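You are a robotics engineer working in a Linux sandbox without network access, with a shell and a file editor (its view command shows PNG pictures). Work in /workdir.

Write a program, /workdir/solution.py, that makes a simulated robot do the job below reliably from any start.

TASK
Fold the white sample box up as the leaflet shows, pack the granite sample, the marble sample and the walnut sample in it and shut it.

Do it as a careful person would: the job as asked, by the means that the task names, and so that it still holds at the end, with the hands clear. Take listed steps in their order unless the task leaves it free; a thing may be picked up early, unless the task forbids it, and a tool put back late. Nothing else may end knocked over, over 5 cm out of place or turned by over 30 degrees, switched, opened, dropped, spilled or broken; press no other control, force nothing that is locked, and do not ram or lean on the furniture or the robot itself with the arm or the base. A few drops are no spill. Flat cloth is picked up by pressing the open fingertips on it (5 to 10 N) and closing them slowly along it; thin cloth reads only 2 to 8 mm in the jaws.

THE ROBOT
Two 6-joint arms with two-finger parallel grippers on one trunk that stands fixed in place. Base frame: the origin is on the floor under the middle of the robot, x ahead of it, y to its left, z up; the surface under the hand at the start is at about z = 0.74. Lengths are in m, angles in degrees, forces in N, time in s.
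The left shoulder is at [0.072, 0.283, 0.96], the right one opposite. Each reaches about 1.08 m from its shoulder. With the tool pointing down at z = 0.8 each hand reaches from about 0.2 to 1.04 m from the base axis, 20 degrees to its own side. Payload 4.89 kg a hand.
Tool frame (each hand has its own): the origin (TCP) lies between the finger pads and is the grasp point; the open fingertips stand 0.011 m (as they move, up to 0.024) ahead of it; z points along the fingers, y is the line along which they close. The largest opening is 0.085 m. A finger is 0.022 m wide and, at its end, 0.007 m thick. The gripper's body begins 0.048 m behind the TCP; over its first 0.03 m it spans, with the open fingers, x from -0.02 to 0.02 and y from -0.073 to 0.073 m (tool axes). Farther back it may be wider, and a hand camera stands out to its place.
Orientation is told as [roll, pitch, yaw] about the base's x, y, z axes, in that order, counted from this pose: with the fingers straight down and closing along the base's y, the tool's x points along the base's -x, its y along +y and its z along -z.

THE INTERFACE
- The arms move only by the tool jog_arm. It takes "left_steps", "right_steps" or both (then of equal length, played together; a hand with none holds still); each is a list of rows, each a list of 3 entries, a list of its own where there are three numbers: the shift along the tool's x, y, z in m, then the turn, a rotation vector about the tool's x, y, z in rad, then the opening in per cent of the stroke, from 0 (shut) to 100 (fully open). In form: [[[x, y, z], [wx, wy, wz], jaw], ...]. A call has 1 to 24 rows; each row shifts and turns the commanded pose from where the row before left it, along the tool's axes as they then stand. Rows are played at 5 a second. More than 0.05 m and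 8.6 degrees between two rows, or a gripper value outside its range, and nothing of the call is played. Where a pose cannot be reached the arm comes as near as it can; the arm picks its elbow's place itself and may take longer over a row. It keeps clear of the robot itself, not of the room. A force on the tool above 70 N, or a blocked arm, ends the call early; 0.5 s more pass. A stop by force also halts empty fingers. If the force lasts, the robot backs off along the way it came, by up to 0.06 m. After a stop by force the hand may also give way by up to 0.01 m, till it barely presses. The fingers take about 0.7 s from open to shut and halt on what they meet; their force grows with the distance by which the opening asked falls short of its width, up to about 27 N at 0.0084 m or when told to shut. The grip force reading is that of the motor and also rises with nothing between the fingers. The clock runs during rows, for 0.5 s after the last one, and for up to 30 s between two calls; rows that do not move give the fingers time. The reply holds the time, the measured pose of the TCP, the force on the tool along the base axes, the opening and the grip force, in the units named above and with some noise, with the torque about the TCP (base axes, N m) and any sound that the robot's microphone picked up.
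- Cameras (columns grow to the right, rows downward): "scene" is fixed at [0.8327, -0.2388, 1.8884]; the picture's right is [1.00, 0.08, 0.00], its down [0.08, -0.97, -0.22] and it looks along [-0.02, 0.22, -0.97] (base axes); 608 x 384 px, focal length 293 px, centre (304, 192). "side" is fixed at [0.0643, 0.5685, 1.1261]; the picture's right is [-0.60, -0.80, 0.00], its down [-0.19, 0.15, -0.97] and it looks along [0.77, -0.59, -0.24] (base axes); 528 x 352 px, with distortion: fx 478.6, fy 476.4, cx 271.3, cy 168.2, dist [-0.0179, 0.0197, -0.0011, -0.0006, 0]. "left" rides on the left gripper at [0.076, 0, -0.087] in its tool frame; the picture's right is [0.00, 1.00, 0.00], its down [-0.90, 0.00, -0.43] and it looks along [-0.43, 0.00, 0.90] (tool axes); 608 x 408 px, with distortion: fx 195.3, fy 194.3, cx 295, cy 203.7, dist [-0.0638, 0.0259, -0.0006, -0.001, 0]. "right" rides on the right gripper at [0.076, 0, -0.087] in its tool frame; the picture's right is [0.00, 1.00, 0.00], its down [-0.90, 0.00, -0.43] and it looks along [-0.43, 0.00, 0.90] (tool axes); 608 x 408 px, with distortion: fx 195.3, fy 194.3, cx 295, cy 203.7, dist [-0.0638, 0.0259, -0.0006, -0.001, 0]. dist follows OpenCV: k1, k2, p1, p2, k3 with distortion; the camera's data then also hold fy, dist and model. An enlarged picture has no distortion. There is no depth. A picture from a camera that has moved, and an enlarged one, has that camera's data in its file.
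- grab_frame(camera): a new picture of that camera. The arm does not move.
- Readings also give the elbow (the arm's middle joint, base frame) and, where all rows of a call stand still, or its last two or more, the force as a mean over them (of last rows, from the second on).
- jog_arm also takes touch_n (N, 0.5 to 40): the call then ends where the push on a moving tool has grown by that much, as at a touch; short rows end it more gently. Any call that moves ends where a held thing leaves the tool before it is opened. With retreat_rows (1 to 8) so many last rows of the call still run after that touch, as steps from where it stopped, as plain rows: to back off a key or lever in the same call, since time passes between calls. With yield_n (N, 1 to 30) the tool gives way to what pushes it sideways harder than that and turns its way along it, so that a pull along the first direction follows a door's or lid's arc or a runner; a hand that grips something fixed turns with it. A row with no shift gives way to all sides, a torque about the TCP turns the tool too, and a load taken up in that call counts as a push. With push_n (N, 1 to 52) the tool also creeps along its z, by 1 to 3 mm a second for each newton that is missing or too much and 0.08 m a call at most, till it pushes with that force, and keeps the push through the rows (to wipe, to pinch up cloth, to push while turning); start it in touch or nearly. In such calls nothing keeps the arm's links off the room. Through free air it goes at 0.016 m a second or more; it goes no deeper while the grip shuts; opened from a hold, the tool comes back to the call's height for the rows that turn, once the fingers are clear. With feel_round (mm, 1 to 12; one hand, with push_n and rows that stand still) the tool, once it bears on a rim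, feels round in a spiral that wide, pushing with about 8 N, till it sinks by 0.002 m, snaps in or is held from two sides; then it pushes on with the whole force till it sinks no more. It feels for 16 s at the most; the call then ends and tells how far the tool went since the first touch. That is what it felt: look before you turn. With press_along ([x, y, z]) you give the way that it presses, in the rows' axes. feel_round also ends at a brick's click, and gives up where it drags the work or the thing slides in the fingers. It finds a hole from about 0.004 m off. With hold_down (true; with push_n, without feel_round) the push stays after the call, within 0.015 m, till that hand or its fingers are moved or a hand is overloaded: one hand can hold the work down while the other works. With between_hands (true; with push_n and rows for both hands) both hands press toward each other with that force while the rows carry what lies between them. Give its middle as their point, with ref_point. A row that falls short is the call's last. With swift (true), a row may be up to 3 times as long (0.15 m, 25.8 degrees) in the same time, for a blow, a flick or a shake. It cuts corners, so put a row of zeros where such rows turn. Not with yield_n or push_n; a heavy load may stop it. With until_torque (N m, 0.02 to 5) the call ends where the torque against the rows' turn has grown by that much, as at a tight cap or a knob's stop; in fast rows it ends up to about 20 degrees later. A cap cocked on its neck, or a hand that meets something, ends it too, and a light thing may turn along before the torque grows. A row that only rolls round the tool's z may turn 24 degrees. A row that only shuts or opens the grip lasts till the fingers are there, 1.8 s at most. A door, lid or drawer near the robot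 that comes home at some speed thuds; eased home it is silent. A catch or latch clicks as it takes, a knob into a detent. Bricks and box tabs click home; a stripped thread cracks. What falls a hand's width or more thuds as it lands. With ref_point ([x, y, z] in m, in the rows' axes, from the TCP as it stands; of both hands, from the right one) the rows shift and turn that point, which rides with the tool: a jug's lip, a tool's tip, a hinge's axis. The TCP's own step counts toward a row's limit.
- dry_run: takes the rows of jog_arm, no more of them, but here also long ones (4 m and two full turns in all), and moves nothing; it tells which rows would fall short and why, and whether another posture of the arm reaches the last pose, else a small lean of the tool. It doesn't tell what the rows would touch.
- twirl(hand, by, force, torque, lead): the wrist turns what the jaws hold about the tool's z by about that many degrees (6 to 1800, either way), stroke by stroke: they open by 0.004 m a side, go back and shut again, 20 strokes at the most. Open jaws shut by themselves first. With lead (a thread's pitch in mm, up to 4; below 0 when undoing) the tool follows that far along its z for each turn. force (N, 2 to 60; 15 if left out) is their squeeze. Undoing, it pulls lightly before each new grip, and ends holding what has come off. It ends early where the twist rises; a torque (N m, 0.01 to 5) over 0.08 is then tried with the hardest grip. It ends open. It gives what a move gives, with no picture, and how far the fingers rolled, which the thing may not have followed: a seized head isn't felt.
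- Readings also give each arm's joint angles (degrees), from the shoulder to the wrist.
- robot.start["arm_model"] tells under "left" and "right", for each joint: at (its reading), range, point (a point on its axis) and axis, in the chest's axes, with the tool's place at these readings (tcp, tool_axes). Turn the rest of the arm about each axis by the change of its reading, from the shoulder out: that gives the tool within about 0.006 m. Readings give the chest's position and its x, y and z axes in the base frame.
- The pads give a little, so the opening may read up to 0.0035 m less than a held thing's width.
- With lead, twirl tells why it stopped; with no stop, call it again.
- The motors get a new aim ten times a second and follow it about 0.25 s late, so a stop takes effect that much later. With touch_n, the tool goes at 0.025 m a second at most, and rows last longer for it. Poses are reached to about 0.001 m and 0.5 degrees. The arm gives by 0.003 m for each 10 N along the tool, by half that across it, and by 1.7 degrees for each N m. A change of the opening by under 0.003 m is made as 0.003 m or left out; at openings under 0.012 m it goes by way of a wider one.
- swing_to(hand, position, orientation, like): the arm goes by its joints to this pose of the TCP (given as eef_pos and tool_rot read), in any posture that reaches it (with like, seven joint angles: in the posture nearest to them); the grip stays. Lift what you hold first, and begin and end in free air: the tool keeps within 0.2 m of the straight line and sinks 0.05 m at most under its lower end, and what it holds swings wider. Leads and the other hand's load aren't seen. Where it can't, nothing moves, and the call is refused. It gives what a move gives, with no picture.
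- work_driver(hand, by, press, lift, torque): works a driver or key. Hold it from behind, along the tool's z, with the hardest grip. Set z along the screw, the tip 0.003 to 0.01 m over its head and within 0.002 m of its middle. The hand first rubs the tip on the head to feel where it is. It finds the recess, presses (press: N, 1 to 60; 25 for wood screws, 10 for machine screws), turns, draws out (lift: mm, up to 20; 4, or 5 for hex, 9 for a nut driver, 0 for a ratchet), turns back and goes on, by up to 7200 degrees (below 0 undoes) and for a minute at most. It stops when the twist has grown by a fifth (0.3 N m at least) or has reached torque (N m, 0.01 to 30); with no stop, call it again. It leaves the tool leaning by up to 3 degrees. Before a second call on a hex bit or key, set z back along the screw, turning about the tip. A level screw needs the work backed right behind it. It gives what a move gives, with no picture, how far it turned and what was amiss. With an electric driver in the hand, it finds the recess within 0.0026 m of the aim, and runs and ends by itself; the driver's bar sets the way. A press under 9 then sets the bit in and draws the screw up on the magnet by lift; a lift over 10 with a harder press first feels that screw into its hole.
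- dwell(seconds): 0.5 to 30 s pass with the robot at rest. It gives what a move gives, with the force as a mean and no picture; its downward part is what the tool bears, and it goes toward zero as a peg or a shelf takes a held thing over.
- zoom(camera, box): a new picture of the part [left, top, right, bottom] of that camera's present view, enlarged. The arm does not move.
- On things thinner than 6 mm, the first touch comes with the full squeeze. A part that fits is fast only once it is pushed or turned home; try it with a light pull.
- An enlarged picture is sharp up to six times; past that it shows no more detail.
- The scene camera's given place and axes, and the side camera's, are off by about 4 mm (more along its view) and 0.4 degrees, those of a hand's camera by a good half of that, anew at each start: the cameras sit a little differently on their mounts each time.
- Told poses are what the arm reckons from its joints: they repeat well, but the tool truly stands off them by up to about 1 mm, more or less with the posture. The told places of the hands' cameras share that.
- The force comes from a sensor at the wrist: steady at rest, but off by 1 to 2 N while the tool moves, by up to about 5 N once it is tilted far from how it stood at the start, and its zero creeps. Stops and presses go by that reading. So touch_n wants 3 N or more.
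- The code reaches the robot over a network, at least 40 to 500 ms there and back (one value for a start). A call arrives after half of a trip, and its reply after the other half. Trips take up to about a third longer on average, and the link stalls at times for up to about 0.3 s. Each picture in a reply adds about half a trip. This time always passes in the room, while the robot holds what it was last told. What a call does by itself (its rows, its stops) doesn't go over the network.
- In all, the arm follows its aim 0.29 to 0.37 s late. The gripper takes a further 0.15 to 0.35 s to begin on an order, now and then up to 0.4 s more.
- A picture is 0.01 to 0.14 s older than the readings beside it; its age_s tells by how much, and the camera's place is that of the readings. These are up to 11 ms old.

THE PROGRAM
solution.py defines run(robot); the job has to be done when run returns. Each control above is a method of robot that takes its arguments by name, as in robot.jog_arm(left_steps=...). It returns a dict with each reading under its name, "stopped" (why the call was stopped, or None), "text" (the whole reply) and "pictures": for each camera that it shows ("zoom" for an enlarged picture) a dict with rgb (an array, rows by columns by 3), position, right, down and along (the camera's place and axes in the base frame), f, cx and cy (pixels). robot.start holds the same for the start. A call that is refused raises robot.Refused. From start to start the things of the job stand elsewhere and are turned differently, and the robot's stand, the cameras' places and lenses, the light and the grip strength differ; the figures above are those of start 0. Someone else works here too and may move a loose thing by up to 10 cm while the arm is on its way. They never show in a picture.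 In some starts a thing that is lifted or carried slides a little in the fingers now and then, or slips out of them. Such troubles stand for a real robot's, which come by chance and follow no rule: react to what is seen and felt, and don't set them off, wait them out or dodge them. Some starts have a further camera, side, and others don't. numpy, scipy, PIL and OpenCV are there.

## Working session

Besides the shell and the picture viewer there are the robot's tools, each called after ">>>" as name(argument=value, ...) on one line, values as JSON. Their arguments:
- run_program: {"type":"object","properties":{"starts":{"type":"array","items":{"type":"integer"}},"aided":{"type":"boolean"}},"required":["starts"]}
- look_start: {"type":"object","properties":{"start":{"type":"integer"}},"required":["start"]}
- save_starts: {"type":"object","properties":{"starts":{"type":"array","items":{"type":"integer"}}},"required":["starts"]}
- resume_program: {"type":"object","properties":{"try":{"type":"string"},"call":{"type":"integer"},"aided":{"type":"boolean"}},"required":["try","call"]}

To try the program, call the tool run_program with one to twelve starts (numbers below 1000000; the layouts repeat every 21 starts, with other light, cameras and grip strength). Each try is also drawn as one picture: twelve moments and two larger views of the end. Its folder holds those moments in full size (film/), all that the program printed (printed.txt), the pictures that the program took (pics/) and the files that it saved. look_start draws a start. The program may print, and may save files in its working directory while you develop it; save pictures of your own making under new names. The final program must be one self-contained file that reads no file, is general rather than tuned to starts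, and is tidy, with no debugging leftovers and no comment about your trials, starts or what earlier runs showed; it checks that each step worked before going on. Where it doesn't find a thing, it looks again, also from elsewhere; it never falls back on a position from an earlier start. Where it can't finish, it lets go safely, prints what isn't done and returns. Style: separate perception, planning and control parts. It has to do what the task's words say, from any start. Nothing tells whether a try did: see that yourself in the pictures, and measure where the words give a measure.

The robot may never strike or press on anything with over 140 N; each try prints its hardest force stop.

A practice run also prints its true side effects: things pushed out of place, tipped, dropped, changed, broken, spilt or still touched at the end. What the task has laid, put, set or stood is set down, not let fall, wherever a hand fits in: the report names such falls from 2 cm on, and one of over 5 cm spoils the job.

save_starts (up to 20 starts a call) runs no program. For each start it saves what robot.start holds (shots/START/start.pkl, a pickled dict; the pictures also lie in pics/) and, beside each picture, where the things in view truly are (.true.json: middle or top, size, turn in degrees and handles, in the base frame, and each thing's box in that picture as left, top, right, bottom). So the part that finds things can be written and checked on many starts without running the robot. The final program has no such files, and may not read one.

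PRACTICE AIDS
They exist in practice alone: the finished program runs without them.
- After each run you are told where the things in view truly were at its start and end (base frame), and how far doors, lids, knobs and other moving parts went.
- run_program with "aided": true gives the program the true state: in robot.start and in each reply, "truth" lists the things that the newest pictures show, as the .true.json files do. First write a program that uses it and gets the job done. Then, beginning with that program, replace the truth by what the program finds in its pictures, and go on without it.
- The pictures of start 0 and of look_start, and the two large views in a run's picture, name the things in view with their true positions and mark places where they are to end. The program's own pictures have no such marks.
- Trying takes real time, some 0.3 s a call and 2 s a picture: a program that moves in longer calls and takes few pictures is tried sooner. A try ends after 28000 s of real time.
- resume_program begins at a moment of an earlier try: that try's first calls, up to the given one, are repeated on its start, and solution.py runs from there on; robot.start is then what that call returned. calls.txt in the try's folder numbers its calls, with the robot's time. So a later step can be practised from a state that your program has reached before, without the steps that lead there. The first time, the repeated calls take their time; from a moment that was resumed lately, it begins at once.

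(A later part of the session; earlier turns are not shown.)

```bash
cd /workdir && ls && wc -l src/* && cat mk.sh mke.sh && cat src/1_model.py
```

```text
__pycache__
box.py
ds.py
e1.py
e2.py
fake.py
geo.py
kin.py
last.sh
lib0.py
lib1.py
mk.sh
mke.sh
mont.py
off.py
old_perception_stub.txt
pics
pt.py
rep.sh
runs
shots
solution.py
src
st.py
start0
t2.py
t_fit.py
t_lid.py
  204 src/1_model.py
  400 src/2_perception.py
  292 src/3_planning.py
  150 src/4_control.py
  562 src/5_job.py
   42 src/dev_e.py
   52 src/dev_log.py
   48 src/dev_spy.py
   25 src/dev_truth.py
 1775 total
#!/bin/bash
# mk.sh [truth|spy|final] [FIRST LAST]
cd /workdir/src; cat [1-5]_*.py > ../solution.py
case ${1:-final} in truth) cat dev_log.py dev_truth.py >> ../solution.py;; spy) cat dev_log.py dev_spy.py >> ../solution.py;; esac
[ -n "$2" ] && echo "FIRST, LAST = $2, ${3:-99}" >> ../solution.py
python3 -m py_compile ../solution.py
#!/bin/bash
# mke.sh RUN [devfile]
cd /workdir; cat src/[1-5]_*.py src/dev_log.py ${2:-src/dev_e.py} > solution.py; grep '^CAMERAS' runs/$1/log.txt >> solution.py; python3 -m py_compile solution.py
"""Fold a mailer box from its flat blank, pack three samples in it and shut it.

Lengths are in mm and angles in degrees; only Rig and View deal in the robot's metres.
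A pose is a 4 x 4 matrix. The box frame lies under the middle of the box's floor,
with u across the blank, v toward the lid and z up.
"""
import re
from contextlib import suppress
from functools import partial

import cv2
import numpy as np
from scipy import linalg, ndimage
from scipy.spatial.transform import Rotation

HANDS = ('left', 'right')
X, Y, Z = np.eye(3)
inv = np.linalg.inv
norm = np.linalg.norm


class Fault(Exception):
    """A step did not go as planned."""


class OutOfReach(Fault):
    """An arm fell short of a pose."""


# ======================================================================================
# Geometry and what is known about the things
# ======================================================================================

def unit(angle):
    return np.array([np.cos(np.radians(angle)), np.sin(np.radians(angle))])


def level(angle):
    return np.append(unit(angle), 0.0)


def bearing(vector):
    return np.degrees(np.arctan2(vector[1], vector[0]))


def wrap(angle, period=360.0):
    return (angle + period / 2) % period - period / 2


def rotation(axis, angle):
    return cv2.Rodrigues(np.asarray(axis) / norm(axis) * np.radians(angle))[0]


def axes(z, x):
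    """The orientation with this z axis whose x axis lies nearest to x."""
    z = np.asarray(z, float) / norm(z)
    x = np.asarray(x, float) - z * np.dot(x, z)
    x /= norm(x)
    return np.stack([x, np.cross(z, x), z], 1)


def pose(orientation, position):
    matrix = np.eye(4)
    matrix[:3, :3], matrix[:3, 3] = orientation, position
    return matrix


def shift(x=0.0, y=0.0, z=0.0):
    return pose(np.eye(3), [x, y, z])


def turn_about(point, axis, angle):
    turn = rotation(axis, angle)
    return pose(turn, point - turn @ point)


def apply(matrix, points):
    return np.asarray(points, float) @ matrix[:3, :3].T + matrix[:3, 3]


TABLE = 740.0
STROKE = 85.0
CARD = 3.0
WALL, RIM, INNER, LID = 43.1, 6.8, 41.0, 193.0
HALF_U, HALF_V, EAR_V = 96.5, 101.6, 98.0
SAMPLE = np.array([90.0, 45.0, 20.0])
SAMPLE_MIDDLE = TABLE + SAMPLE[2] / 2
SAMPLES = ('granite', 'marble', 'walnut')

# panel: (the panel it hangs on, a point of the crease, the way it points when flat)
CREASES = {
    'side_r': ('floor', (HALF_U, 0), (1, 0)),
    'side_l': ('floor', (-HALF_U, 0), (-1, 0)),
    'ear_fr': ('side_r', (119, -EAR_V), (0, -1)),
    'ear_fl': ('side_l', (-119, -EAR_V), (0, -1)),
    'ear_br': ('side_r', (119, EAR_V), (0, 1)),
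    'ear_bl': ('side_l', (-119, EAR_V), (0, 1)),
    'front': ('floor', (0, -HALF_V), (0, -1)),
    'rim': ('front', (0, -HALF_V - WALL), (0, -1)),
    'inner': ('rim', (0, -HALF_V - WALL - RIM), (0, -1)),
    'back': ('floor', (0, HALF_V), (0, 1)),
    'lid': ('back', (0, HALF_V + WALL), (0, 1)),
    'wing_r': ('lid', (92, 241), (1, 0)),
    'wing_l': ('lid', (-92, 241), (-1, 0)),
    'flap': ('lid', (0, HALF_V + WALL + LID), (0, 1)),
}
PANELS = ['floor', *CREASES]


def flat_outlines():
    """The corners of each panel in the flat blank, anticlockwise."""
    halves = {
        'floor': [(96.5, -101.6), (96.5, 101.6)],
        'front': [(98, -144.7), (98, -101.6)],
        'rim': [(94, -151.5), (94, -144.7)],
        'inner': [(91.2, -192.5), (93.7, -151.5)],
        'back': [(96.6, 101.6), (96.6, 144.7)],
        'lid': [(92.5, 144.7), (92.5, 337.7)],
        'flap': [(86.8, 337.7), (75.5, 372.4)],
    }
    pairs = {
        'side_': [(96.5, -98), (139.6, -98), (139.6, 98), (96.5, 98)],
        'ear_f': [(100, -154), (127.7, -154), (137.8, -134.5), (137.8, -98), (100, -98)],
        'ear_b': [(100, 98), (137.8, 98), (137.8, 129.3), (127.7, 148.8), (100, 148.8)],
        'wing_': [(92.5, 151), (105, 156.3), (117, 169.8), (127.2, 189.5), (127.2, 317.5), (92.5, 330.8)],
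    }
    outlines = {name: half + [(-u, v) for u, v in half[::-1]] for name, half in halves.items()}
    for name, corners in pairs.items():
        outlines[name + 'r'], outlines[name + 'l'] = corners, [(-u, v) for u, v in corners[::-1]]
    return {name: np.array(outlines[name], float) for name in PANELS}


OUTLINES = flat_outlines()


def on_table(x, y, yaw):
    return pose(rotation(Z, yaw), [x, y, TABLE])


class Box:
    """The box's place on the table (x, y, yaw) and the angles of its creases."""

    def __init__(self, place, angles=None):
        self.place = np.array(place, float)
        self.angles = {**dict.fromkeys(CREASES, 0.0), **(angles or {})}
        self.pose = on_table(*self.place)
        self.panels = {'floor': self.pose}

    def moved(self, place):
        return Box(place, self.angles)

    def folded(self, **angles):
        return Box(self.place, {**self.angles, **angles})

    def point(self, u, v, z=0.0):
        return apply(self.pose, [u, v, z])

    def crease(self, name):
        """A point of a crease and the axis about which it folds."""
        parent, point, way = CREASES[name]
        base = self.panel(parent)
        return apply(base, [*point, CARD / 2]), base[:3, :3] @ [way[1], -way[0], 0]

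    def panel(self, name):
        """The pose that takes a panel's points from the flat blank to where they are now."""
        if name not in self.panels:
            self.panels[name] = turn_about(*self.crease(name), self.angles[name]) @ self.panel(CREASES[name][0])
        return self.panels[name]

    def corners(self, name):
        return apply(self.panel(name), np.pad(OUTLINES[name], ((0, 0), (0, 1)), constant_values=CARD / 2))


def hangs_on(panel, crease):
    return panel == crease or panel != 'floor' and hangs_on(CREASES[panel][0], crease)


def sample_outline(place, spacing=8.0):
    """Points round the foot of a sample that lies at (x, y, yaw of its length)."""
    a, b = SAMPLE[:2] / 2
    corners = np.array([[a, b], [-a, b], [-a, -b], [a, -b], [a, b]])
    rim = np.vstack([np.linspace(p, q, int(norm(q - p) / spacing), endpoint=False)
                     for p, q in zip(corners, corners[1:])])
    return rim @ rotation(Z, place[2])[:2, :2].T + place[:2]


class Edge:
    """The table's near edge: x where it crosses y = 0, and the heading that leads on to the table."""

    def __init__(self, x, heading):
        self.x, self.heading = x, heading

    def distance(self, point):
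        return (point[..., :2] - [self.x, 0]) @ unit(self.heading)

    def place(self, inside, y, yaw):
        x = self.x + (inside - y * unit(self.heading)[1]) / unit(self.heading)[0]
        return np.array([x, y, yaw + self.heading])

    def tipped(self, angle):
        """The motion of a thing that is tipped over the edge."""
        return turn_about(np.array([self.x, 0, TABLE]), level(self.heading + 90), -angle)
```

```bash
cd /workdir && cat src/2_perception.py
```

```text
# ======================================================================================
# Perception
# ======================================================================================

class Camera:
    """What has been learnt about a hand's camera: its error on the mount, and how card and table look."""

    def __init__(self):
        self.error = np.zeros(6)
        self.white = self.table = None


def nudge(error):
    return pose(cv2.Rodrigues(np.radians(error[3:]))[0], error[:3])


class View:
    """A picture of a hand's camera."""

    def __init__(self, picture, camera, opening=STROKE):
        self.camera, self.rgb = camera, np.float32(picture['rgb'])
        gap, tips = np.interp(opening, [0, STROKE], [-0.05, 0.3]), np.interp(opening, [0, STROKE], [-0.02, 0.1])
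        self.fingers = [gap, gap + 0.04, 0.58, 0.85, 1.6], [0.55, tips, tips, 0.4, 0.8]
        self.told = pose(np.stack([picture[axis] for axis in ('right', 'down', 'along')], 1),
                         1000 * np.array(picture['position']))
        self.focal = np.array([picture['f'], picture.get('fy', picture['f'])])
        self.centre = np.array([picture['cx'], picture['cy']]) - 0.5
        self.distortion = picture.get('dist', [0] * 5)
        self.develop()

    def develop(self):
        """Works out the view's pose and how much like white card each pixel looks."""
        self.pose = self.told @ nudge(self.camera.error)
        white = self.camera.white
        self.colour = self.rgb / (np.percentile(self.rgb, 95, (0, 1)) if white is None else white)
        light = self.colour.mean(2)
        tint = norm(cv2.GaussianBlur(self.colour - light[..., None], (0, 0), 0.8), axis=2)
        self.whiteness = light - (0 if white is None else 2.5) * tint
        if self.camera.table is not None:
            self.develop_cover(np.log(self.camera.table / white))

    def develop_cover(self, table):
        """Hue runs from 0 for the table's to 1 for grey, whatever the shade; cover is 1 where the table is hidden."""
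        relative = np.log(np.maximum(cv2.GaussianBlur(self.colour, (0, 0), 0.8), 0.02)) - table
        toward_grey = table.mean() - table
        self.hue = relative @ toward_grey / max(toward_grey @ toward_grey, 1e-3)
        self.cover = np.clip(np.maximum(1.25 * self.hue - 0.25, 4 * relative.mean(2) - 1.4), 0, 1)

    def project(self, points):
        """The pixels of some points, and whether these lie in the picture and clear of the fingers."""
        seen = apply(inv(self.pose), points)
        x, y = np.moveaxis(np.clip(seen[..., :2] / np.maximum(seen[..., 2:], 1), -2, 2), -1, 0)
        k1, k2, p1, p2, k3 = self.distortion
        r = x * x + y * y
        scale = 1 + r * (k1 + r * (k2 + r * k3))
        pixels = np.stack([x * scale + 2 * p1 * x * y + p2 * (r + 2 * x * x),
                           y * scale + 2 * p2 * x * y + p1 * (r + 2 * y * y)], -1) * self.focal + self.centre
        clear = y < np.interp(np.abs(x), *self.fingers)
        return pixels, clear & (pixels >= 1).all(-1) & (pixels <= np.array(self.rgb.shape[1::-1]) - 2).all(-1)

    def read(self, image, points):
        """The values of a one-channel image at some points in the room; nan where these are not in view."""
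        pixels, seen = self.project(points)
        values = ndimage.map_coordinates(image, np.moveaxis(pixels[..., ::-1], -1, 0), order=1)
        return np.where(seen, values, np.nan)

    def read_colour(self, image, points):
        return np.stack([self.read(image[..., channel], points) for channel in range(3)], -1)


def edge_table(spacing=7.0):
    """Points along all panels' edges: panel number, point, outward direction, whether it is a cut edge."""
    rows = []
    for number, (name, corners) in enumerate(OUTLINES.items()):
        for a, b in zip(corners, np.roll(corners, -1, 0)):
            count = max(1, int(norm(b - a) / spacing))
            out = level(bearing(b - a) - 90)
            for part in (np.arange(count) + 0.5) / count:
                point = a + part * (b - a)
                beyond = tuple(point + 0.5 * out[:2])
                cut = all(cv2.pointPolygonTest(np.float32(other), beyond, False) < 0 for other in OUTLINES.values())
                tab = 3 * (name == 'inner' and out[1] < -0.9 and 37 < abs(point[0]) < 71)
                if name != 'floor':
                    rows.append((number, np.append(point, CARD / 2) + tab * out, out, cut))
    return [np.array(column) for column in zip(*rows)]


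def half_planes(corners, count=6):
    outs = [unit(bearing(b - a) - 90) for a, b in zip(corners, np.roll(corners, -1, 0))]
    return np.resize([[*out, -out @ corner] for out, corner in zip(outs, corners)], (count, 3))


EDGE_PANEL, EDGE_POINT, EDGE_OUT, EDGE_CUT = edge_table()
PANEL_BOUNDS = np.array([half_planes(corners) for corners in OUTLINES.values()])
ROLLED = ((0, 0), (12, 25), (25, 50), (37, 72), (82, 97))  # rim and inner wall bend together
MOVES_WITH = np.array([[hangs_on(panel, crease) for crease in CREASES] for panel in PANELS])


def dot(a, b):
    return (a * b).sum(-1, keepdims=True)


def normalised(vectors):
    return vectors / np.maximum(norm(vectors, axis=-1, keepdims=True), 1e-9)


def card_depths(box, eye, points):
    """For each panel, how far behind each point the line of sight meets it; inf where it does not."""
    back = inv(np.array([box.panel(name) for name in PANELS]))
    eyes = (back[:, :3, :3] @ eye + back[:, :3, 3])[:, None]
    rays = normalised(points - eye) @ back[:, :3, :3].transpose(0, 2, 1)
    reach = (CARD / 2 - eyes[..., 2]) / np.where(np.abs(rays[..., 2]) < 1e-9, 1e-9, rays[..., 2])
    spots = eyes[..., :2] + reach[..., None] * rays[..., :2]
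    inside = (spots @ PANEL_BOUNDS[..., :2].transpose(0, 2, 1) + PANEL_BOUNDS[:, None, :, 2] < 0).all(-1)
    return np.where(inside & (reach > 0), reach - norm(points - eye, axis=-1), np.inf)


class Contour:
    """The places where a view should show white card ending: the box's outline and its brown cut edges."""

    def __init__(self, box, view, every=1):
        eye, panel, cut = view.pose[:3, 3], EDGE_PANEL[::every], EDGE_CUT[::every]
        poses = np.array([box.panel(name) for name in PANELS])[panel]
        point = np.einsum('nij,nj->ni', poses[:, :3, :3], EDGE_POINT[::every]) + poses[:, :3, 3]
        out, face = np.einsum('nij,nj->ni', poses[:, :3, :3], EDGE_OUT[::every]), poses[:, :3, 2]
        ray = normalised(point - eye)
        across = np.cross(np.cross(face, out), ray)
        length = norm(across, axis=-1)
        across = normalised(across * np.sign(dot(across, out)))
        shown = -np.sign(dot(ray, face)) * face
        border = point + CARD / 2 * np.where(cut[:, None], shown, across)
        depths = np.array([card_depths(box, eye, border + gap * across) for gap in (-2, 6)])
        depths[:, panel, np.arange(len(panel))] = np.inf
        backed, outline = np.isfinite(depths[0]).any(0), np.isinf(depths[1]).all(0)
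        unhidden, brown = depths.min((0, 1)) > -3, cut & (dot(ray, out)[:, 0] < -0.3)
        inner = unhidden & (outline | brown) & ((np.abs(dot(ray, face)[:, 0]) > 0.12) | brown & backed)
        outer = unhidden & brown & ~outline

        def both(first, second):
            return np.concatenate([first[inner], second[outer]])

        self.panel, self.outline = both(panel, panel), both(outline, outline)
        self.point, self.across = both(border, point - CARD / 2 * shown), both(across, -across)
        self.weight = both(length * np.where(cut & ~outer, 1, 0.6), length * 0.6)
        self.pixel = norm(self.point - eye, axis=-1) / view.focal[0]

    def profiles(self, view, offsets):
        """The whiteness across the contour, at so many pixels outward."""
        steps = (self.across * self.pixel[:, None])[:, None] * np.asarray(offsets)[:, None]
        return view.read(view.whiteness, self.point[:, None] + steps)

    def match(self, view, reach):
        """For each point, how many pixels outward the picture shows the edge, and how clearly (0 to 1)."""
        offsets = np.arange(-reach - 1.5, reach + 1.6, 0.5)
        values = self.profiles(view, offsets)
        drop = np.nan_to_num(values[:, :-4] - values[:, 4:])
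        offsets, rows = offsets[2:-2], np.arange(len(drop))
        best = 1 + (np.sqrt(np.abs(drop)) * np.sign(drop) / (1 + (offsets / reach) ** 2))[:, 1:-1].argmax(1)
        for _ in range(2):
            best = np.clip(best + np.array([drop[rows, best + k] for k in (-1, 0, 1)]).argmax(0) - 1, 1, len(offsets) - 2)
        before, peak, after = (drop[rows, best + k] for k in (-1, 0, 1))
        found = offsets[best] + 0.25 * np.clip((after - before) / np.maximum(2 * peak - before - after, 1e-6), -1, 1)
        clearness = np.clip((peak - 0.05) / 0.12, 0, 1) * (peak >= np.maximum(before, after))
        return found, np.where(np.isnan(values).any(1), np.nan, clearness)


def agreement(views, box, every=2):
    """How well the pictures bear out a box; tolerant of a few pixels."""
    total = 0.0
    for view in views:
        contour = Contour(box, view, every)
        values = contour.profiles(view, (-5, -2.5, -1, 1, 2.5, 5))
        near = np.maximum.reduce([values[:, 1] - values[:, 3], values[:, 2] - values[:, 4], values[:, 2] - values[:, 3]])
        near = np.clip(near / 0.2, 0, 1) * np.clip((values[:, 1:3].max(1) - 0.3) / 0.15, 0, 1)
        wide = np.where(contour.outline, np.clip((values[:, 0] - values[:, 5]) / 0.25, -1, 1), near)
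        total += np.nansum(contour.weight * (0.6 * near + 0.4 * wide - 0.35))
    return total * every


def best_place(place, outlines, reach, turn, steps):
    """The place near a given one at which outlines show the most contrast, and that contrast.

    An outline is a view, an image, points, and for each point the step across the outline.
    """
    span, turns = (np.arange(-(most // step), most // step + 1) * step for most, step in zip((reach, turn), steps))
    shifts = np.stack(np.meshgrid(span, span, [0]), -1).reshape(-1, 1, 3)
    scores = np.zeros((len(turns), len(shifts)))
    for row, angle in zip(scores, turns):
        motion = turn_about(np.append(place[:2], 0), Z, angle)
        for view, image, points, across in outlines:
            inside, outside = (view.read(image, apply(motion, points + side * across) + shifts) for side in (-1, 1))
            row += np.nansum(np.clip(inside - outside, -0.5, 0.5), 1)
    best = np.unravel_index(scores.argmax(), scores.shape)
    return place + shifts[best[1], 0] + Z * turns[best[0]], scores[best]


def search_place(views, box, reach, turn, steps):
    outlines = []
    for view in views:
        contour = Contour(box, view, 4)
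        outlines.append((view, view.whiteness, contour.point[contour.outline], contour.across[contour.outline] * steps[0]))
    return box.moved(best_place(box.place, outlines, reach, turn, steps)[0])


def search_angles(views, box, names):
    """Tries each crease through its range; the angle that was expected wins a tie."""
    for name in names:
        if name == 'front':
            trials = [box.folded(front=angle, rim=rim, inner=inner) for rim, inner in ROLLED
                      for angle in np.arange(0, 97, 3)]
        else:
            trials = [box.folded(**{name: angle}) for angle in np.arange(-24, 118, 1.5 if name in ('back', 'lid') else 3)]
        box = max([box] + trials, key=lambda trial: agreement(views, trial) + 1.5 * (trial is box))
    return box


def refine(views, box, free, mount=(0.0, 0.0)):
    """Fits place and angles to the edges in the pictures; each view may be a little off its pose.

    With mount (mm, degrees), all views of a camera may also be off together by about that much.
    Returns the box, the views' errors and the share of the box's edges that was found.
    """
    together = np.array([[a.camera is b.camera for a in views] for b in views])
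    spread = np.kron(together, np.diag(np.repeat(mount, 3) ** 2)) + np.diag(np.tile(np.repeat((0.7, 0.08), 3), len(views)) ** 2)
    prior = linalg.block_diag(np.diag([1e-4] * 3 + [15.0 ** -2 if name in free else 1.5 ** -2 for name in CREASES]), inv(spread))
    start = np.concatenate([box.place, [box.angles[name] for name in CREASES], np.zeros(6 * len(views))])
    state, first, poses = start.copy(), 3 + len(CREASES), [view.pose for view in views]
    for reach in (7, 5, 4, 3, 2, 2):
        normal, pull = prior.copy(), prior @ (start - state)
        found = expected = 0.0
        pivots, hinges = map(np.array, zip(*map(box.crease, CREASES)))
        for number, view in enumerate(views):
            own = slice(first + 6 * number, first + 6 * number + 6)
            view.pose = poses[number] @ nudge(state[own])
            contour = Contour(box, view)
            offset, clearness = contour.match(view, reach)
            point, across = contour.point, contour.across / contour.pixel[:, None]
            slopes = np.zeros((len(point), len(state)))
            slopes[:, :2] = across[:, :2]
            slopes[:, 2] = np.radians(np.cross(point - box.pose[:3, 3], across)[:, 2])
            slopes[:, 3:first] = np.radians(dot(np.cross(point[:, None] - pivots, across[:, None]), hinges)[..., 0])
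            slopes[:, 3:first] *= MOVES_WITH[contour.panel]
            moment = np.radians(np.cross(point - view.pose[:3, 3], across))
            slopes[:, own] = -np.hstack([across @ view.pose[:3, :3], moment @ view.pose[:3, :3]])
            weight = contour.weight * np.nan_to_num(clearness) / (1 + (3 * offset / reach) ** 2)
            normal += slopes.T @ (weight[:, None] * slopes)
            pull += slopes.T @ (weight * offset)
            found += contour.weight @ (np.nan_to_num(clearness) * (np.abs(offset) < 1.3))
            expected += contour.weight @ ~np.isnan(clearness)
            view.pose = poses[number]
        state += np.linalg.solve(normal, pull)
        box = Box(state[:3], dict(zip(CREASES, state[3:first])))
    return box, state[first:].reshape(-1, 6), found / max(expected, 40)



def level_grid(xs, ys, z):
    return np.stack(np.meshgrid(xs, ys, [z], indexing='ij'), -1)[:, :, 0]


def cast(view, points, z):
    """Where the lines of sight through some points meet a level plane."""
    eye = view.pose[:3, 3]
    return eye + (points - eye) * (z - eye[2]) / (points[:, 2:] - eye[2])


def sample_silhouette(view, place, step):
    """A sample's outline in a view, as best_place takes it."""
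    foot = sample_outline(place, SAMPLE[1])
    corners = np.vstack([np.pad(foot, ((0, 0), (0, 1)), constant_values=TABLE + z) for z in (0, SAMPLE[2])])
    hull = cv2.convexHull(np.float32(cast(view, corners, SAMPLE_MIDDLE)[:, :2]))[:, 0]
    rows = [(np.append(a + part * (b - a), SAMPLE_MIDDLE), step * level(bearing(b - a) - 90))
            for a, b in zip(hull, np.roll(hull, -1, 0))
            for part in np.arange(2.5, norm(b - a), 5) / norm(b - a)]
    return [view, view.cover, *map(np.array, zip(*rows))]


def map_table(views, box, xs, ys, z):
    """Maps of a level plane: where the table is covered, and where it is bare or only hidden by the box."""
    total, seen, boxed = np.zeros((3, len(xs), len(ys)), np.float32)
    for view in views:
        cover = view.read(view.cover, level_grid(xs, ys, z))
        for name in PANELS:
            corners = (cast(view, box.corners(name), z)[:, 1::-1] - [ys[0], xs[0]]) / [ys[1] - ys[0], xs[1] - xs[0]]
            for image, value in ((cover, np.nan), (boxed, 1)):
                cv2.fillConvexPoly(image, np.int32(np.round(corners)), value)
        total += np.nan_to_num(cover)
        seen += ~np.isnan(cover)
    return total / np.maximum(seen, 1), np.where(seen > 0, 1 - total / np.maximum(seen, 1), 0.8 * boxed)


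def find_edge(views, box):
    """The straight line before the box beyond which the table begins."""
    xs, ys = np.arange(-450, 0) + box.place[0], np.arange(-700, 300, 5.0)
    covered, bare = map_table(views, box, xs, ys, TABLE)
    steps = np.roll(covered, 4, 0) * np.roll(bare * (bare + covered > 0.9), -4, 0)
    steps = ndimage.uniform_filter1d(steps, 8, 0)
    headings, (rows, columns) = np.arange(-12, 12, 0.2), np.indices(steps.shape)
    scores = np.array([ndimage.map_coordinates(steps, [rows - ys * np.tan(np.radians(heading)), columns], order=1).mean(1)
                       for heading in headings])
    best = np.unravel_index(scores.argmax(), scores.shape)
    if scores[best] < 0.15:
        raise Fault("the table's edge is not in sight")
    return Edge(xs[best[1]] - 2, headings[best[0]])  # blur spreads the floor's strong hue on to the table


def sample_candidates(views, box, edge, cell=3.0):
    """Places outside the box where something of a sample's size has bare table on three sides, clearest first."""
    xs, ys = np.arange(edge.x - 60, edge.x + 560, cell), np.arange(-600, 540, cell)
    grid = level_grid(xs, ys, SAMPLE_MIDDLE)
    covered, bare = map_table(views, box, xs, ys, SAMPLE_MIDDLE)
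    span, yaws, scores = np.arange(-24, 25) * cell, np.arange(0, 180, 10), []

    def mean(image, window):
        return cv2.filter2D(image, -1, window / window.sum(), borderType=cv2.BORDER_CONSTANT)

    for yaw in yaws:
        local = (level_grid(span, span, 0) @ rotation(Z, yaw))[..., :2]
        beyond = np.abs(local) - SAMPLE[:2] / 2
        sides = np.sort([mean(bare, (np.abs(beyond[..., k] - 13) < 6) & (beyond[..., 1 - k] < 0) & (sign * local[..., k] > 0))
                         for k in (0, 1) for sign in (-1, 1)], 0)
        scores.append(mean(covered, beyond.max(-1) < 0) + 0.2 * sides[0] + 0.8 * sides[1] - 1)
    score, yaw = np.max(scores, 0) * (edge.distance(grid) > 0), yaws[np.argmax(scores, 0)]
    while score.max() > 0.56:
        best = np.unravel_index(score.argmax(), score.shape)
        yield np.append(grid[best][:2], yaw[best])
        score[norm(grid - grid[best], axis=-1) < SAMPLE[1] - 3] = 0


def fit_sample(views, place):
    for reach, turn, steps in ((12, 15, (3, 3)), (3, 3, (1, 1))):
        place, _ = best_place(place, [sample_silhouette(view, place, steps[0] + 1) for view in views], reach, turn, steps)
    return place


def sample_shift(view, place):
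    """How far along its length a sample between the fingers lies from a place."""
    def contrast(along):
        _, image, points, across = sample_silhouette(view, place + along * level(place[2]), 2)
        return np.nansum(view.read(image, points - across) - view.read(image, points + across))

    return max(np.arange(-60, 61, 2), key=contrast)


def material(views, place):
    """Tells the samples apart: walnut is red, marble is light, granite is neither."""
    top = apply(on_table(*place), level_grid(np.linspace(-38, 38, 20), np.linspace(-16, 16, 9), SAMPLE[2]))
    hue = np.nanmedian([view.read(view.hue, top) for view in views])
    light = np.nanmedian([view.read(view.colour.mean(2), top) for view in views])
    return 'walnut' if hue > 1.8 else 'marble' if light > 0.68 else 'granite'


def find_samples(views, box, edge):
    """The places of the samples that are seen lying on the table."""
    samples = {}
    for place in sample_candidates(views, box, edge):
        place = fit_sample(views, place)
        samples.setdefault(material(views, place), place)
    return samples


def fit_box(views, guess, free):
    """The box as the pictures show it, or None; it is sought near the guess first, then farther off."""
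    for reach, turn, steps in ((0, 0, (1, 1)), (140, 60, (10, 5))):
        box = search_place(views, guess, reach, turn, steps)
        box = search_angles(views, search_place(views, box, 28, 6, (7, 2)), free)
        fitted, _, found = refine(views, box, free)
        if found > 0.62:
            return box.moved(fitted.place).folded(**{name: fitted.angles[name] for name in free})
    return None


def find_blank(views):
    """Seeks the flat blank all over the table and learns from it how card and table look to each camera."""
    box = search_place(views, Box([800, -180, 180]), 260, 180, (20, 8))
    box = search_place(views, box, 21, 8, (7, 2))
    card = apply(box.pose, level_grid(np.arange(-80, 81, 10), np.arange(-170, 320, 10), CARD))
    table = np.vstack([box.point(u, v) for u in (-190, -160, 160, 190) for v in range(-200, 400, 10)]
                      + [box.point(u, v) for u in range(-190, 200, 10) for v in (-260, -240, -220, 400, 420, 440)])
    for view in views:
        view.camera.white = np.nanmedian(view.read_colour(view.rgb, card), (0, 1))
        view.camera.table = np.nanmedian(view.read_colour(view.rgb, table), 0)
        if not (view.camera.white > view.camera.table).all():
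            view.camera.white = view.camera.table = None
            return None
    return calibrate(views, box)


def calibrate(views, blank):
    """Learns from pictures of the blank how the cameras sit on their mounts; returns the blank, or None."""
    for view in views:
        view.camera.error = np.zeros(6)
        view.develop()
    blank, errors, found = refine(views, blank, (), (2.3, 0.25))
    if found < 0.75:
        return None
    for view in views:
        view.camera.error = errors[[other.camera is view.camera for other in views]].mean(0)
        view.develop()
    return blank
```

```bash
cd /workdir && cat src/3_planning.py src/4_control.py
```

```text
# ======================================================================================
# Planning
# ======================================================================================

PARK = {'left': pose(axes(-Z, -X), [420, 680, 1050]), 'right': pose(axes(-Z, -X), [500, -550, 1050])}
LEFT_ARM_BASE = np.array([60.0, 420.0])
FINGER_HALF = 11.0
# While a crease is folded, the other hand holds the box down: that hand, u, v, its heading and its lean.
HOLDS = {
    'ear_fr': ('right', -10, 30, 90, 35),
    'ear_fl': ('left', 20, -172, -45, 58),
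    'front': ('right', -10, 30, 90, 35),
    'ear_br': ('left', 0, -20, -90, 35),
    'ear_bl': ('left', 0, -20, -90, 35),
    'back': ('left', -10, -20, -90, 35),
    'wing_l': ('left', 30, -55, -90, 35),
    'wing_r': ('right', -30, -55, 90, 35),
}
ROLLING_U = 40.0
WING_LEANS = {'wing_l': -22, 'wing_r': -30}
# Ways to take the flap, the best first: hand, lean and flip.
FLAP_GRIPS = (('left', 20, -1), ('left', 35, -1), ('right', 20, 1), ('right', 5, 1))
# Places in the box for the samples: u, v and the way their length points in the box frame.
PLACES = ((-23, -30, 90), (45, -30, 90), (11, 52, 0))


def fingertips_at(point, orientation, opening=0.0):
    """The tool pose with the middle between the fingertips at a point; they swing on 57 mm links."""
    ahead = np.sqrt(57.0 ** 2 - (opening / 2 - 5.56) ** 2) - 32.4
    return pose(orientation, point - orientation @ Z * ahead)


def leaning(heading, lean, camera_ahead=False):
    """Fingers pointing down and toward a heading, closing across it."""
    along = level(heading) * unit(lean)[1] - Z * unit(lean)[0]
    return axes(along, level(heading) * (1 if camera_ahead else -1))


def pressing(point, heading, lean=35.0):
    """Shut fingertips that bear on a point of a level surface."""
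    return fingertips_at(point + Z * FINGER_HALF * unit(lean)[1], leaning(heading, lean, True))


def viewing(target, heading, lean, distance):
    """A tool pose from which the hand's camera sees a point clear of the fingers."""
    camera = target - distance * leaning(heading, lean + 6)[:, 2]
    orientation = leaning(heading, lean)
    return pose(orientation, camera - orientation @ [76, 0, -87])


def table_views():
    """Pairs of tool poses that overlook the table, the best first."""
    for x, distance in ((780, 440), (720, 500), (860, 470)):
        yield {'right': viewing(np.array([x, -300, TABLE]), 0, 8, distance),
               'left': viewing(np.array([x + 70, 130, TABLE]), 0, 14, distance)}


def box_views(target):
    """Pairs of tool poses that look at a point from two sides, the best first."""
    for right, left, farther in ((50, -55, 0), (90, -90, 0), (35, -35, 110)):
        yield {'right': viewing(target, right, 22, 340 + farther), 'left': viewing(target, left, 32, 380 + farther)}


def sample_views():
    """Poses of the left tool that overlook the table beside the box, the best first."""
    for x, y, heading in ((850, 130, -15), (740, 200, 0), (880, -20, -50), (900, 280, 5)):
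        yield viewing(np.array([x, y, TABLE]), heading, 14, 440)


def tray_views(box):
    """Poses of the left tool close above the tray and the table beside it."""
    return [viewing(box.point(u, v), -15, 8, 260) for u, v in ((30, 0), (110, -20))]


def pinching(box, name, along=0.0, gap=24.0, lean=0.0, flip=1):
    """Fingers on the two faces of a panel, their tips a gap short of its crease."""
    _, point, way = CREASES[name]
    out = np.append(way, 0.0)
    crease = np.abs(np.cross(out, Z))
    tip = np.append(point, CARD / 2) + out * gap + crease * along
    return box.panel(name) @ fingertips_at(tip, axes(-out, flip * crease) @ rotation(Y, lean))


def near_pinch(box, angle, gap=23.0):
    return pinching(box.folded(side_r=angle), 'side_r', -30, gap, 40)


def far_pinch(box, angle, gap=15.0):
    return pinching(box.folded(side_l=angle), 'side_l', 50, gap, 0, -1)


# Fingers that reach down over a wall of the tray, in the box frame.
FRONT_GRIP = fingertips_at(np.array([0, -EAR_V, 24]), axes(-Z, X))
SIDE_GRIP = fingertips_at(np.array([HALF_U, 25, 20]), axes(-Z, Y))
FAR_SIDE_GRIP = fingertips_at(np.array([-HALF_U, 0, 25]), axes(-Z, Y))


def ear_pinch(box, name, angle, camera, height=0.0):
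    """Fingers that reach down on to an ear of a raised side wall."""
    side, point, way = CREASES[name]
    sign = np.sign(point[0])
    out = np.array([-sign * unit(angle)[1], way[1] * unit(angle)[0], 0.0])
    root = apply(inv(box.pose) @ box.panel(side), [sign * (HALF_U + 28), point[1], CARD / 2])
    root[2] = 22 + height
    return box.pose @ fingertips_at(root + 38 * out, axes(-Z, camera * out))


def rolling(box, front, bend, tilt, opening=None, reach=30.0, offset=(0, 0), u=ROLLING_U):
    """The left hand's pose and opening while it raises the front wall and rolls it over.

    One finger bears on the inner wall, which is bent by bend from the front wall, a reach beyond
    the rim. Without a given opening, the other finger stands behind the front wall.
    """
    slope = front + bend
    rim = np.array([0, CARD / 2]) + WALL * unit(front) + RIM * unit(front + np.clip(bend - 12, bend / 2, 92))
    face, down, across = unit(slope - 90), -unit(90 - tilt), unit(180 - tilt)
    if slope < 90 - tilt:
        contact = rim + INNER * unit(slope) + CARD / 2 * face + 11 * down - 6 * across
    else:
        contact = rim + reach * unit(slope) + face * (CARD / 2 + 6 * max(0, -face @ across))
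    if opening is None:
        opening = (CARD / 2 - contact[0]) / unit(tilt)[0]
    middle = contact - opening / 2 * across + offset
    tip = np.array([u, -HALF_V - middle[0], middle[1]])
    return box.pose @ fingertips_at(tip, axes([0, -down[0], down[1]], X), opening), opening


def hooking(box, front, bend, offset=(0, 0)):
    """Shut fingers under the front wall; they move in from its corner as it rises."""
    return rolling(box, front, bend, 50, 0, offset=offset, u=np.interp(front, [15, 65], [84, ROLLING_U]))


def rolling_over(box, bend):
    """The finger slides toward the rim at first, which keeps the front wall from pushing the ears in."""
    front = np.interp(bend, [12, 50, 100, 120], [90, 87, 87, 90])
    tilt = np.interp(bend, [45, 100, 135], [45, 26, 12])
    reach = np.interp(bend, [40, 95, 112, 150], [34, 22, 22, 36])
    return rolling(box, front, bend, tilt, 45 if bend < 50 else None, reach)


def rocking(box, tilt, height):
    """Fingers shut on the doubled front wall, rocked about their tips."""
    tip = np.array([ROLLING_U, -EAR_V, height])
    return box.pose @ fingertips_at(tip, axes([0, unit(tilt)[1], -unit(tilt)[0]], X))


def tuck_pinch(box, name, lean, flip, angle, gap=17.0):
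    """Fingers on a wing or the flap at an angle; the lid is kept from rising with the flap."""
    rest = box.angles[name]
    if name == 'flap':
        box = box.folded(**{part: np.interp(angle, [min(rest, 90), 100], [box.angles[part], end])
                            for part, end in (('back', 30), ('lid', 3))})
    return pinching(box.folded(**{name: angle}), name, 0, gap, lean, flip)


def lid_push(box, back, slope, u=None, off=0.0):
    """A fingertip on the lid's outside: it comes in from the side and stands up as the lid goes over."""
    upright = np.interp(slope, [70, 170], [0, 70])
    trail = np.interp(slope, [35, 75, 110, 170], [0, 30, 35, 0])
    along = [unit(upright)[0] * unit(trail)[0], -unit(trail)[1], unit(upright)[1] * unit(trail)[0]]
    orientation = axes(along, Y) @ rotation(Z, -np.interp(upright, [20, 70], [0, 80]))
    depth = 4.3 * abs(orientation[2, 1]) + FINGER_HALF * abs(orientation[2, 0]) + off
    if u is None:
        u = np.interp(slope, [120, 165], [-70, 0])
    tip = np.array([u, HALF_V + WALL + 160, -depth])
    return box.folded(back=back, lid=slope - back).panel('lid') @ fingertips_at(tip, orientation)


def straddling(box, slope, opening, tilt):
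    """One fingertip on the nearly shut lid, the other reaching over its edge to the flap."""
    contact = np.array([HALF_V, CARD / 2 + WALL]) + (LID - 33) * unit(slope) + CARD / 2 * unit(slope - 90)
    across = unit(slope + tilt)
    tip = np.append(-30, contact + opening / 2 * across)
    return box.pose @ fingertips_at(tip, axes([0, -across[1], across[0]], X), opening), opening


def clearance(outline, points):
    """How far the nearest of some points lies outside a polygon."""
    outline = cv2.convexHull(np.float32(outline))
    return min((-cv2.pointPolygonTest(outline, (float(x), float(y)), True) for x, y in points), default=np.inf)


def footprint(box):
    return np.vstack([box.corners(name)[:, :2] for name in PANELS])


def rightmost(samples, edge, depth):
    """The least y, up to 0, that the samples take up within some depth from the table's edge."""
    points = np.vstack([np.empty((0, 2))] + [sample_outline(place) for place in samples])
    return points[edge.distance(points) < depth, 1].min(initial=0)


def folding_place(samples, edge):
    """Where the blank is folded: at the table's edge, as near to the left arm as the samples allow."""
    return edge.place(65, np.clip(rightmost(samples, edge, 225) - 215, -272, -250), 180)


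def packing_place(samples, edge):
    """Where the tray is packed: its lid overhangs the table's edge and both arms reach its front."""
    return edge.place(np.clip(750 - edge.x, 118, 150), np.clip(rightmost(samples, edge, 290) - 135, -200, -170), 82)


def between(start, goal, step=8.0, turn=1.5):
    """Places on the straight way from one place to another."""
    count = int(max(norm((goal - start)[:2]) / step, abs(goal[2] - start[2]) / turn)) + 2
    return list(np.linspace(start, goal, count)[1:])


def route_blank(box, goal, samples, edge):
    """Places through which to slide the blank, clear of the samples and safely on the table."""
    obstacles = np.vstack([np.empty((0, 2))] + [sample_outline(place, 15) for place in samples])
    outline = np.c_[apply(inv(box.pose), np.pad(footprint(box), ((0, 0), (0, 1))))[:, :2]]
    start = box.place.copy()
    start[2] = goal[2] + wrap(start[2] - goal[2])
    far = footprint(box)[:, 0].max()

    def cost(route):
        worst = 0.0
        for place in route[1::2]:
            there = on_table(*place)
            corners = apply(there, np.pad(outline, ((0, 0), (0, 1))))[:, :2]
            worst += max(0, 20 - clearance(corners, obstacles)) ** 2
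            worst += max(0, corners[:, 0].max() - max(far, 900)) ** 2
            worst += max(0, 45 - edge.distance(apply(there, [0, 85, 0]))) ** 2
        return worst + 0.1 * len(route)

    vias = [start + [dx, dy, 0] for dx in (0, -30) for dy in (-25, -50, -90, -130)]
    return min([between(start, goal)] + [between(start, via) + between(via, goal) for via in vias], key=cost)


def outward(place):
    """The heading along a sample that points away from the left arm's base."""
    radial = bearing(place[:2] - LEFT_ARM_BASE)
    return radial + wrap(place[2] - radial, 180)


def sample_grip(place):
    """The left hand's fingers across the middle of a sample that lies on the table."""
    return fingertips_at(np.array([place[0], place[1], TABLE + 6]), leaning(outward(place), 15), SAMPLE[1])


def grip_opening(place, obstacles):
    """The opening with which the fingers fit down beside a sample; None where they do not."""
    near = (obstacles - place[:2]) @ rotation(Z, place[2])[:2, :2]
    room = np.abs(near[np.abs(near[:, 0]) < FINGER_HALF + 12, 1]).min(initial=np.inf)
    opening = min(70.0, 2 * (room - 11))
    return opening if opening >= SAMPLE[1] + 8 else None


def slides(place, obstacles, edge):
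    """Shifts that bring a sample nearer to the left arm or into the open, shortest first."""
    inward = bearing(LEFT_ARM_BASE - place[:2])
    start = min(12.0, clearance(sample_outline(place), obstacles) - 2)
    for length in range(40, 320, 30):
        for aside in sorted(range(-90, 91, 10), key=abs):
            goal = place + length * level(inward + aside)
            swept = np.vstack([sample_outline(place), sample_outline(goal)])
            if (clearance(swept, obstacles) >= start and clearance(sample_outline(goal), obstacles) > 25
                    and edge.distance(goal) > 70 and norm(goal[:2] - 70 * unit(outward(goal)) - LEFT_ARM_BASE) < 865):
                yield goal - place


def packed_place(box, number):
    u, v, turn = PLACES[number]
    return np.append(box.point(u, v)[:2], box.place[2] + turn)


def tray_walls(box):
    corners = np.array([[HALF_U, -93], [HALF_U, EAR_V], [-HALF_U, EAR_V], [-HALF_U, -93]])
    return np.array([box.point(*point)[:2] for a, b in zip(corners, np.roll(corners, -1, 0))
                     for point in np.linspace(a, b, 32, endpoint=False)])


def in_tray(box, points):
    return (np.abs((points[..., :2] - box.place[:2]) @ box.pose[:2, :2]) < [HALF_U, EAR_V]).all(-1)


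def overhang(box, place):
    """The direction in which a sample juts over a wall of the tray; None where it does not."""
    outline = sample_outline(place, 4)
    beyond = outline[in_tray(box, outline) != in_tray(box, place)]
    return level(bearing(beyond.mean(0) - place[:2])) if len(beyond) > 3 else None


def way_to_open(box, place, obstacles):
    """A short shift that takes a sample away from obstacles without crossing the tray's walls."""
    ways = np.array([length * unit(angle) for length in range(20, 80, 10) for angle in range(0, 360, 10)])
    ways = ways[in_tray(box, place[:2] + ways) == in_tray(box, place)]
    room = norm(place[:2] + ways[:, None] - obstacles, axis=-1).min(1)
    return ways[(np.minimum(room, 70) - 0.05 * norm(ways, axis=1)).argmax()]


# ======================================================================================
# Control
# ======================================================================================

TOOL_DOWN = np.diag([-1.0, 1.0, -1.0])
STIFFNESS = 2.2  # N for each mm that a fingertip is pressed on


class Rig:
    """Moves the hands through waypoints: poses, or pairs of a pose and an opening."""

    def __init__(self, robot):
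        self.robot, self.reading = robot, robot.start
        self.aim = {hand: self.pose(hand) for hand in HANDS}
        self.opening = {hand: min(STROKE, self.width(hand)) for hand in HANDS}
        self.held = dict.fromkeys(HANDS)
        self.clicks = 0

    def pose(self, hand):
        turn = Rotation.from_euler('xyz', self.reading[hand + '_tool_rot'], degrees=True)
        return pose(turn.as_matrix() @ TOOL_DOWN, 1000 * np.array(self.reading[hand + '_eef_pos']))

    def width(self, hand):
        return 1000 * self.reading[hand + '_gripper_width']

    def force(self, hand):
        return np.array(self.reading[hand + '_contact_force'])

    def note(self, reply):
        self.reading = reply
        self.clicks += sum(line.count('click') for line in reply['text'].splitlines() if 'heard' in line)
        for hand, least in self.held.items():
            if least and self.width(hand) < least:
                self.held[hand] = None
                raise Fault(f'the {hand} hand lost what it held')

    def _track(self, hand, waypoints, step, turn):
        last, opening, track = self.aim[hand], self.opening[hand], []
        for goal in waypoints if isinstance(waypoints, list) else [waypoints]:
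            if isinstance(goal, tuple):
                goal, opening = goal
            way = goal[:3, 3] - last[:3, 3]
            twist = Rotation.from_matrix(last[:3, :3].T @ goal[:3, :3]).as_rotvec()
            count = int(np.ceil(max(norm(way) / step, np.degrees(norm(twist)) / turn, 1) - 1e-6))
            for part in np.arange(1, count + 1) / count:
                turned = last[:3, :3] @ Rotation.from_rotvec(twist * part).as_matrix()
                track.append((pose(turned, last[:3, 3] + way * part), opening))
            last = goal
        return track

    def _rows(self, hand, track):
        last, rows = self.aim[hand], []
        for goal, opening in track:
            step, last = inv(last) @ goal, goal
            rows.append([(step[:3, 3] / 1000).tolist(), Rotation.from_matrix(step[:3, :3]).as_rotvec().tolist(),
                         float(np.clip(100 * opening / STROKE, 0, 100))])
        return rows

    def _after_stop(self, moved, stopped):
        """A stop makes both hands aim where they stand; a hand that was pressing has to press again."""
        for hand in HANDS:
            aim = self.aim[hand]
            if hand in moved or stopped:
                self.aim[hand] = self.pose(hand)
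            if hand not in moved and 1.5 < norm(aim[:3, 3] - self.aim[hand][:3, 3]) < 20:
                self.robot.jog_arm(**{hand + '_steps': self._rows(hand, self._track(hand, aim, 5, 8))})
                self.aim[hand] = aim

    def move(self, paths, step=40.0, turn=8.0, touch=None):
        """Plays a path for each hand in paths; tells whether a touch of that many N ended it."""
        tracks = {hand: self._track(hand, path, step, turn) for hand, path in paths.items()}
        length = max(map(len, tracks.values()))
        for track in tracks.values():
            track += track[-1:] * (length - len(track))
        done = restarts = 0
        while done < length:
            call = {'touch_n': touch} if touch else {}
            for hand, track in tracks.items():
                part = track[done:done + 24]
                call[hand + '_steps'] = self._rows(hand, part)
                self.aim[hand], self.opening[hand] = part[-1]
            reply = self.reading = self.robot.jog_arm(**call)
            short = 'out of reach' in reply['text'] or 'would meet' in reply['text']
            if short or reply['stopped']:
                self._after_stop(tracks, reply['stopped'])
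            self.note(reply)
            if short:
                raise OutOfReach('a pose was out of reach')
            if not reply['stopped']:
                done += 24
            elif 'left the tool' in reply['text'] and restarts < 12:
                # Card that springs off a finger is reported like this, too; note() has checked the grip.
                row = re.search(r'stopped in row (\d+)', reply['text'])
                done += (int(row.group(1)) if row else len(part)) - 1
                restarts += 1
            elif touch:
                return True
            else:
                raise Fault(reply['stopped'])
        return False

    def go(self, hand, path, **how):
        return self.move({hand: path}, **how)

    def ease(self, hand, path, limit=12):
        """Moves slowly where nothing should be in the way."""
        if self.go(hand, path, step=5, touch=limit):
            raise Fault(f'the {hand} hand met something')

    def rise(self, hand, height):
        self.go(hand, shift(z=height) @ self.aim[hand])

    def reaches(self, hand, poses):
        track = self._track(hand, poses, np.inf, 120.0)
        return 'short' not in self.robot.dry_run(**{hand + '_steps': self._rows(hand, track)})['text']

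    def set_opening(self, hand, opening):
        self.go(hand, [(self.aim[hand], opening)] * 2)

    def grasp(self, hand, least, most):
        """Shuts the fingers on a thing of about known thickness and watches the grip from now on."""
        self.set_opening(hand, 0)
        if not least <= self.width(hand) <= most:
            raise Fault(f'the {hand} hand missed its grip')
        self.held[hand] = least

    def release(self, hand, opening):
        self.held[hand] = None
        self.set_opening(hand, opening)

    def touch_down(self, hand, contact):
        """Sets the shut fingertips down; tells how far above the expected contact they touched."""
        self.go(hand, [(shift(z=100) @ contact, 0), shift(z=42) @ contact])
        if not self.go(hand, shift(z=-14) @ contact, step=4, touch=5):
            raise Fault(f'the {hand} hand found nothing to press on')
        return self.aim[hand][2, 3] - contact[2, 3]

    def press(self, hand, contact, force, tolerance=8):
        if self.touch_down(hand, contact) > tolerance:
            raise Fault(f'the {hand} hand met something')
        self.go(hand, shift(z=-max(0, force - self.force(hand)[2]) / STIFFNESS) @ self.aim[hand], step=4)

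    def lift_off(self, *hands):
        self.move({hand: shift(z=20) @ self.aim[hand] for hand in hands}, step=10)
        self.move({hand: shift(z=100) @ self.aim[hand] for hand in hands})

    def wait(self, seconds):
        self.note(self.robot.dwell(seconds=seconds))
```

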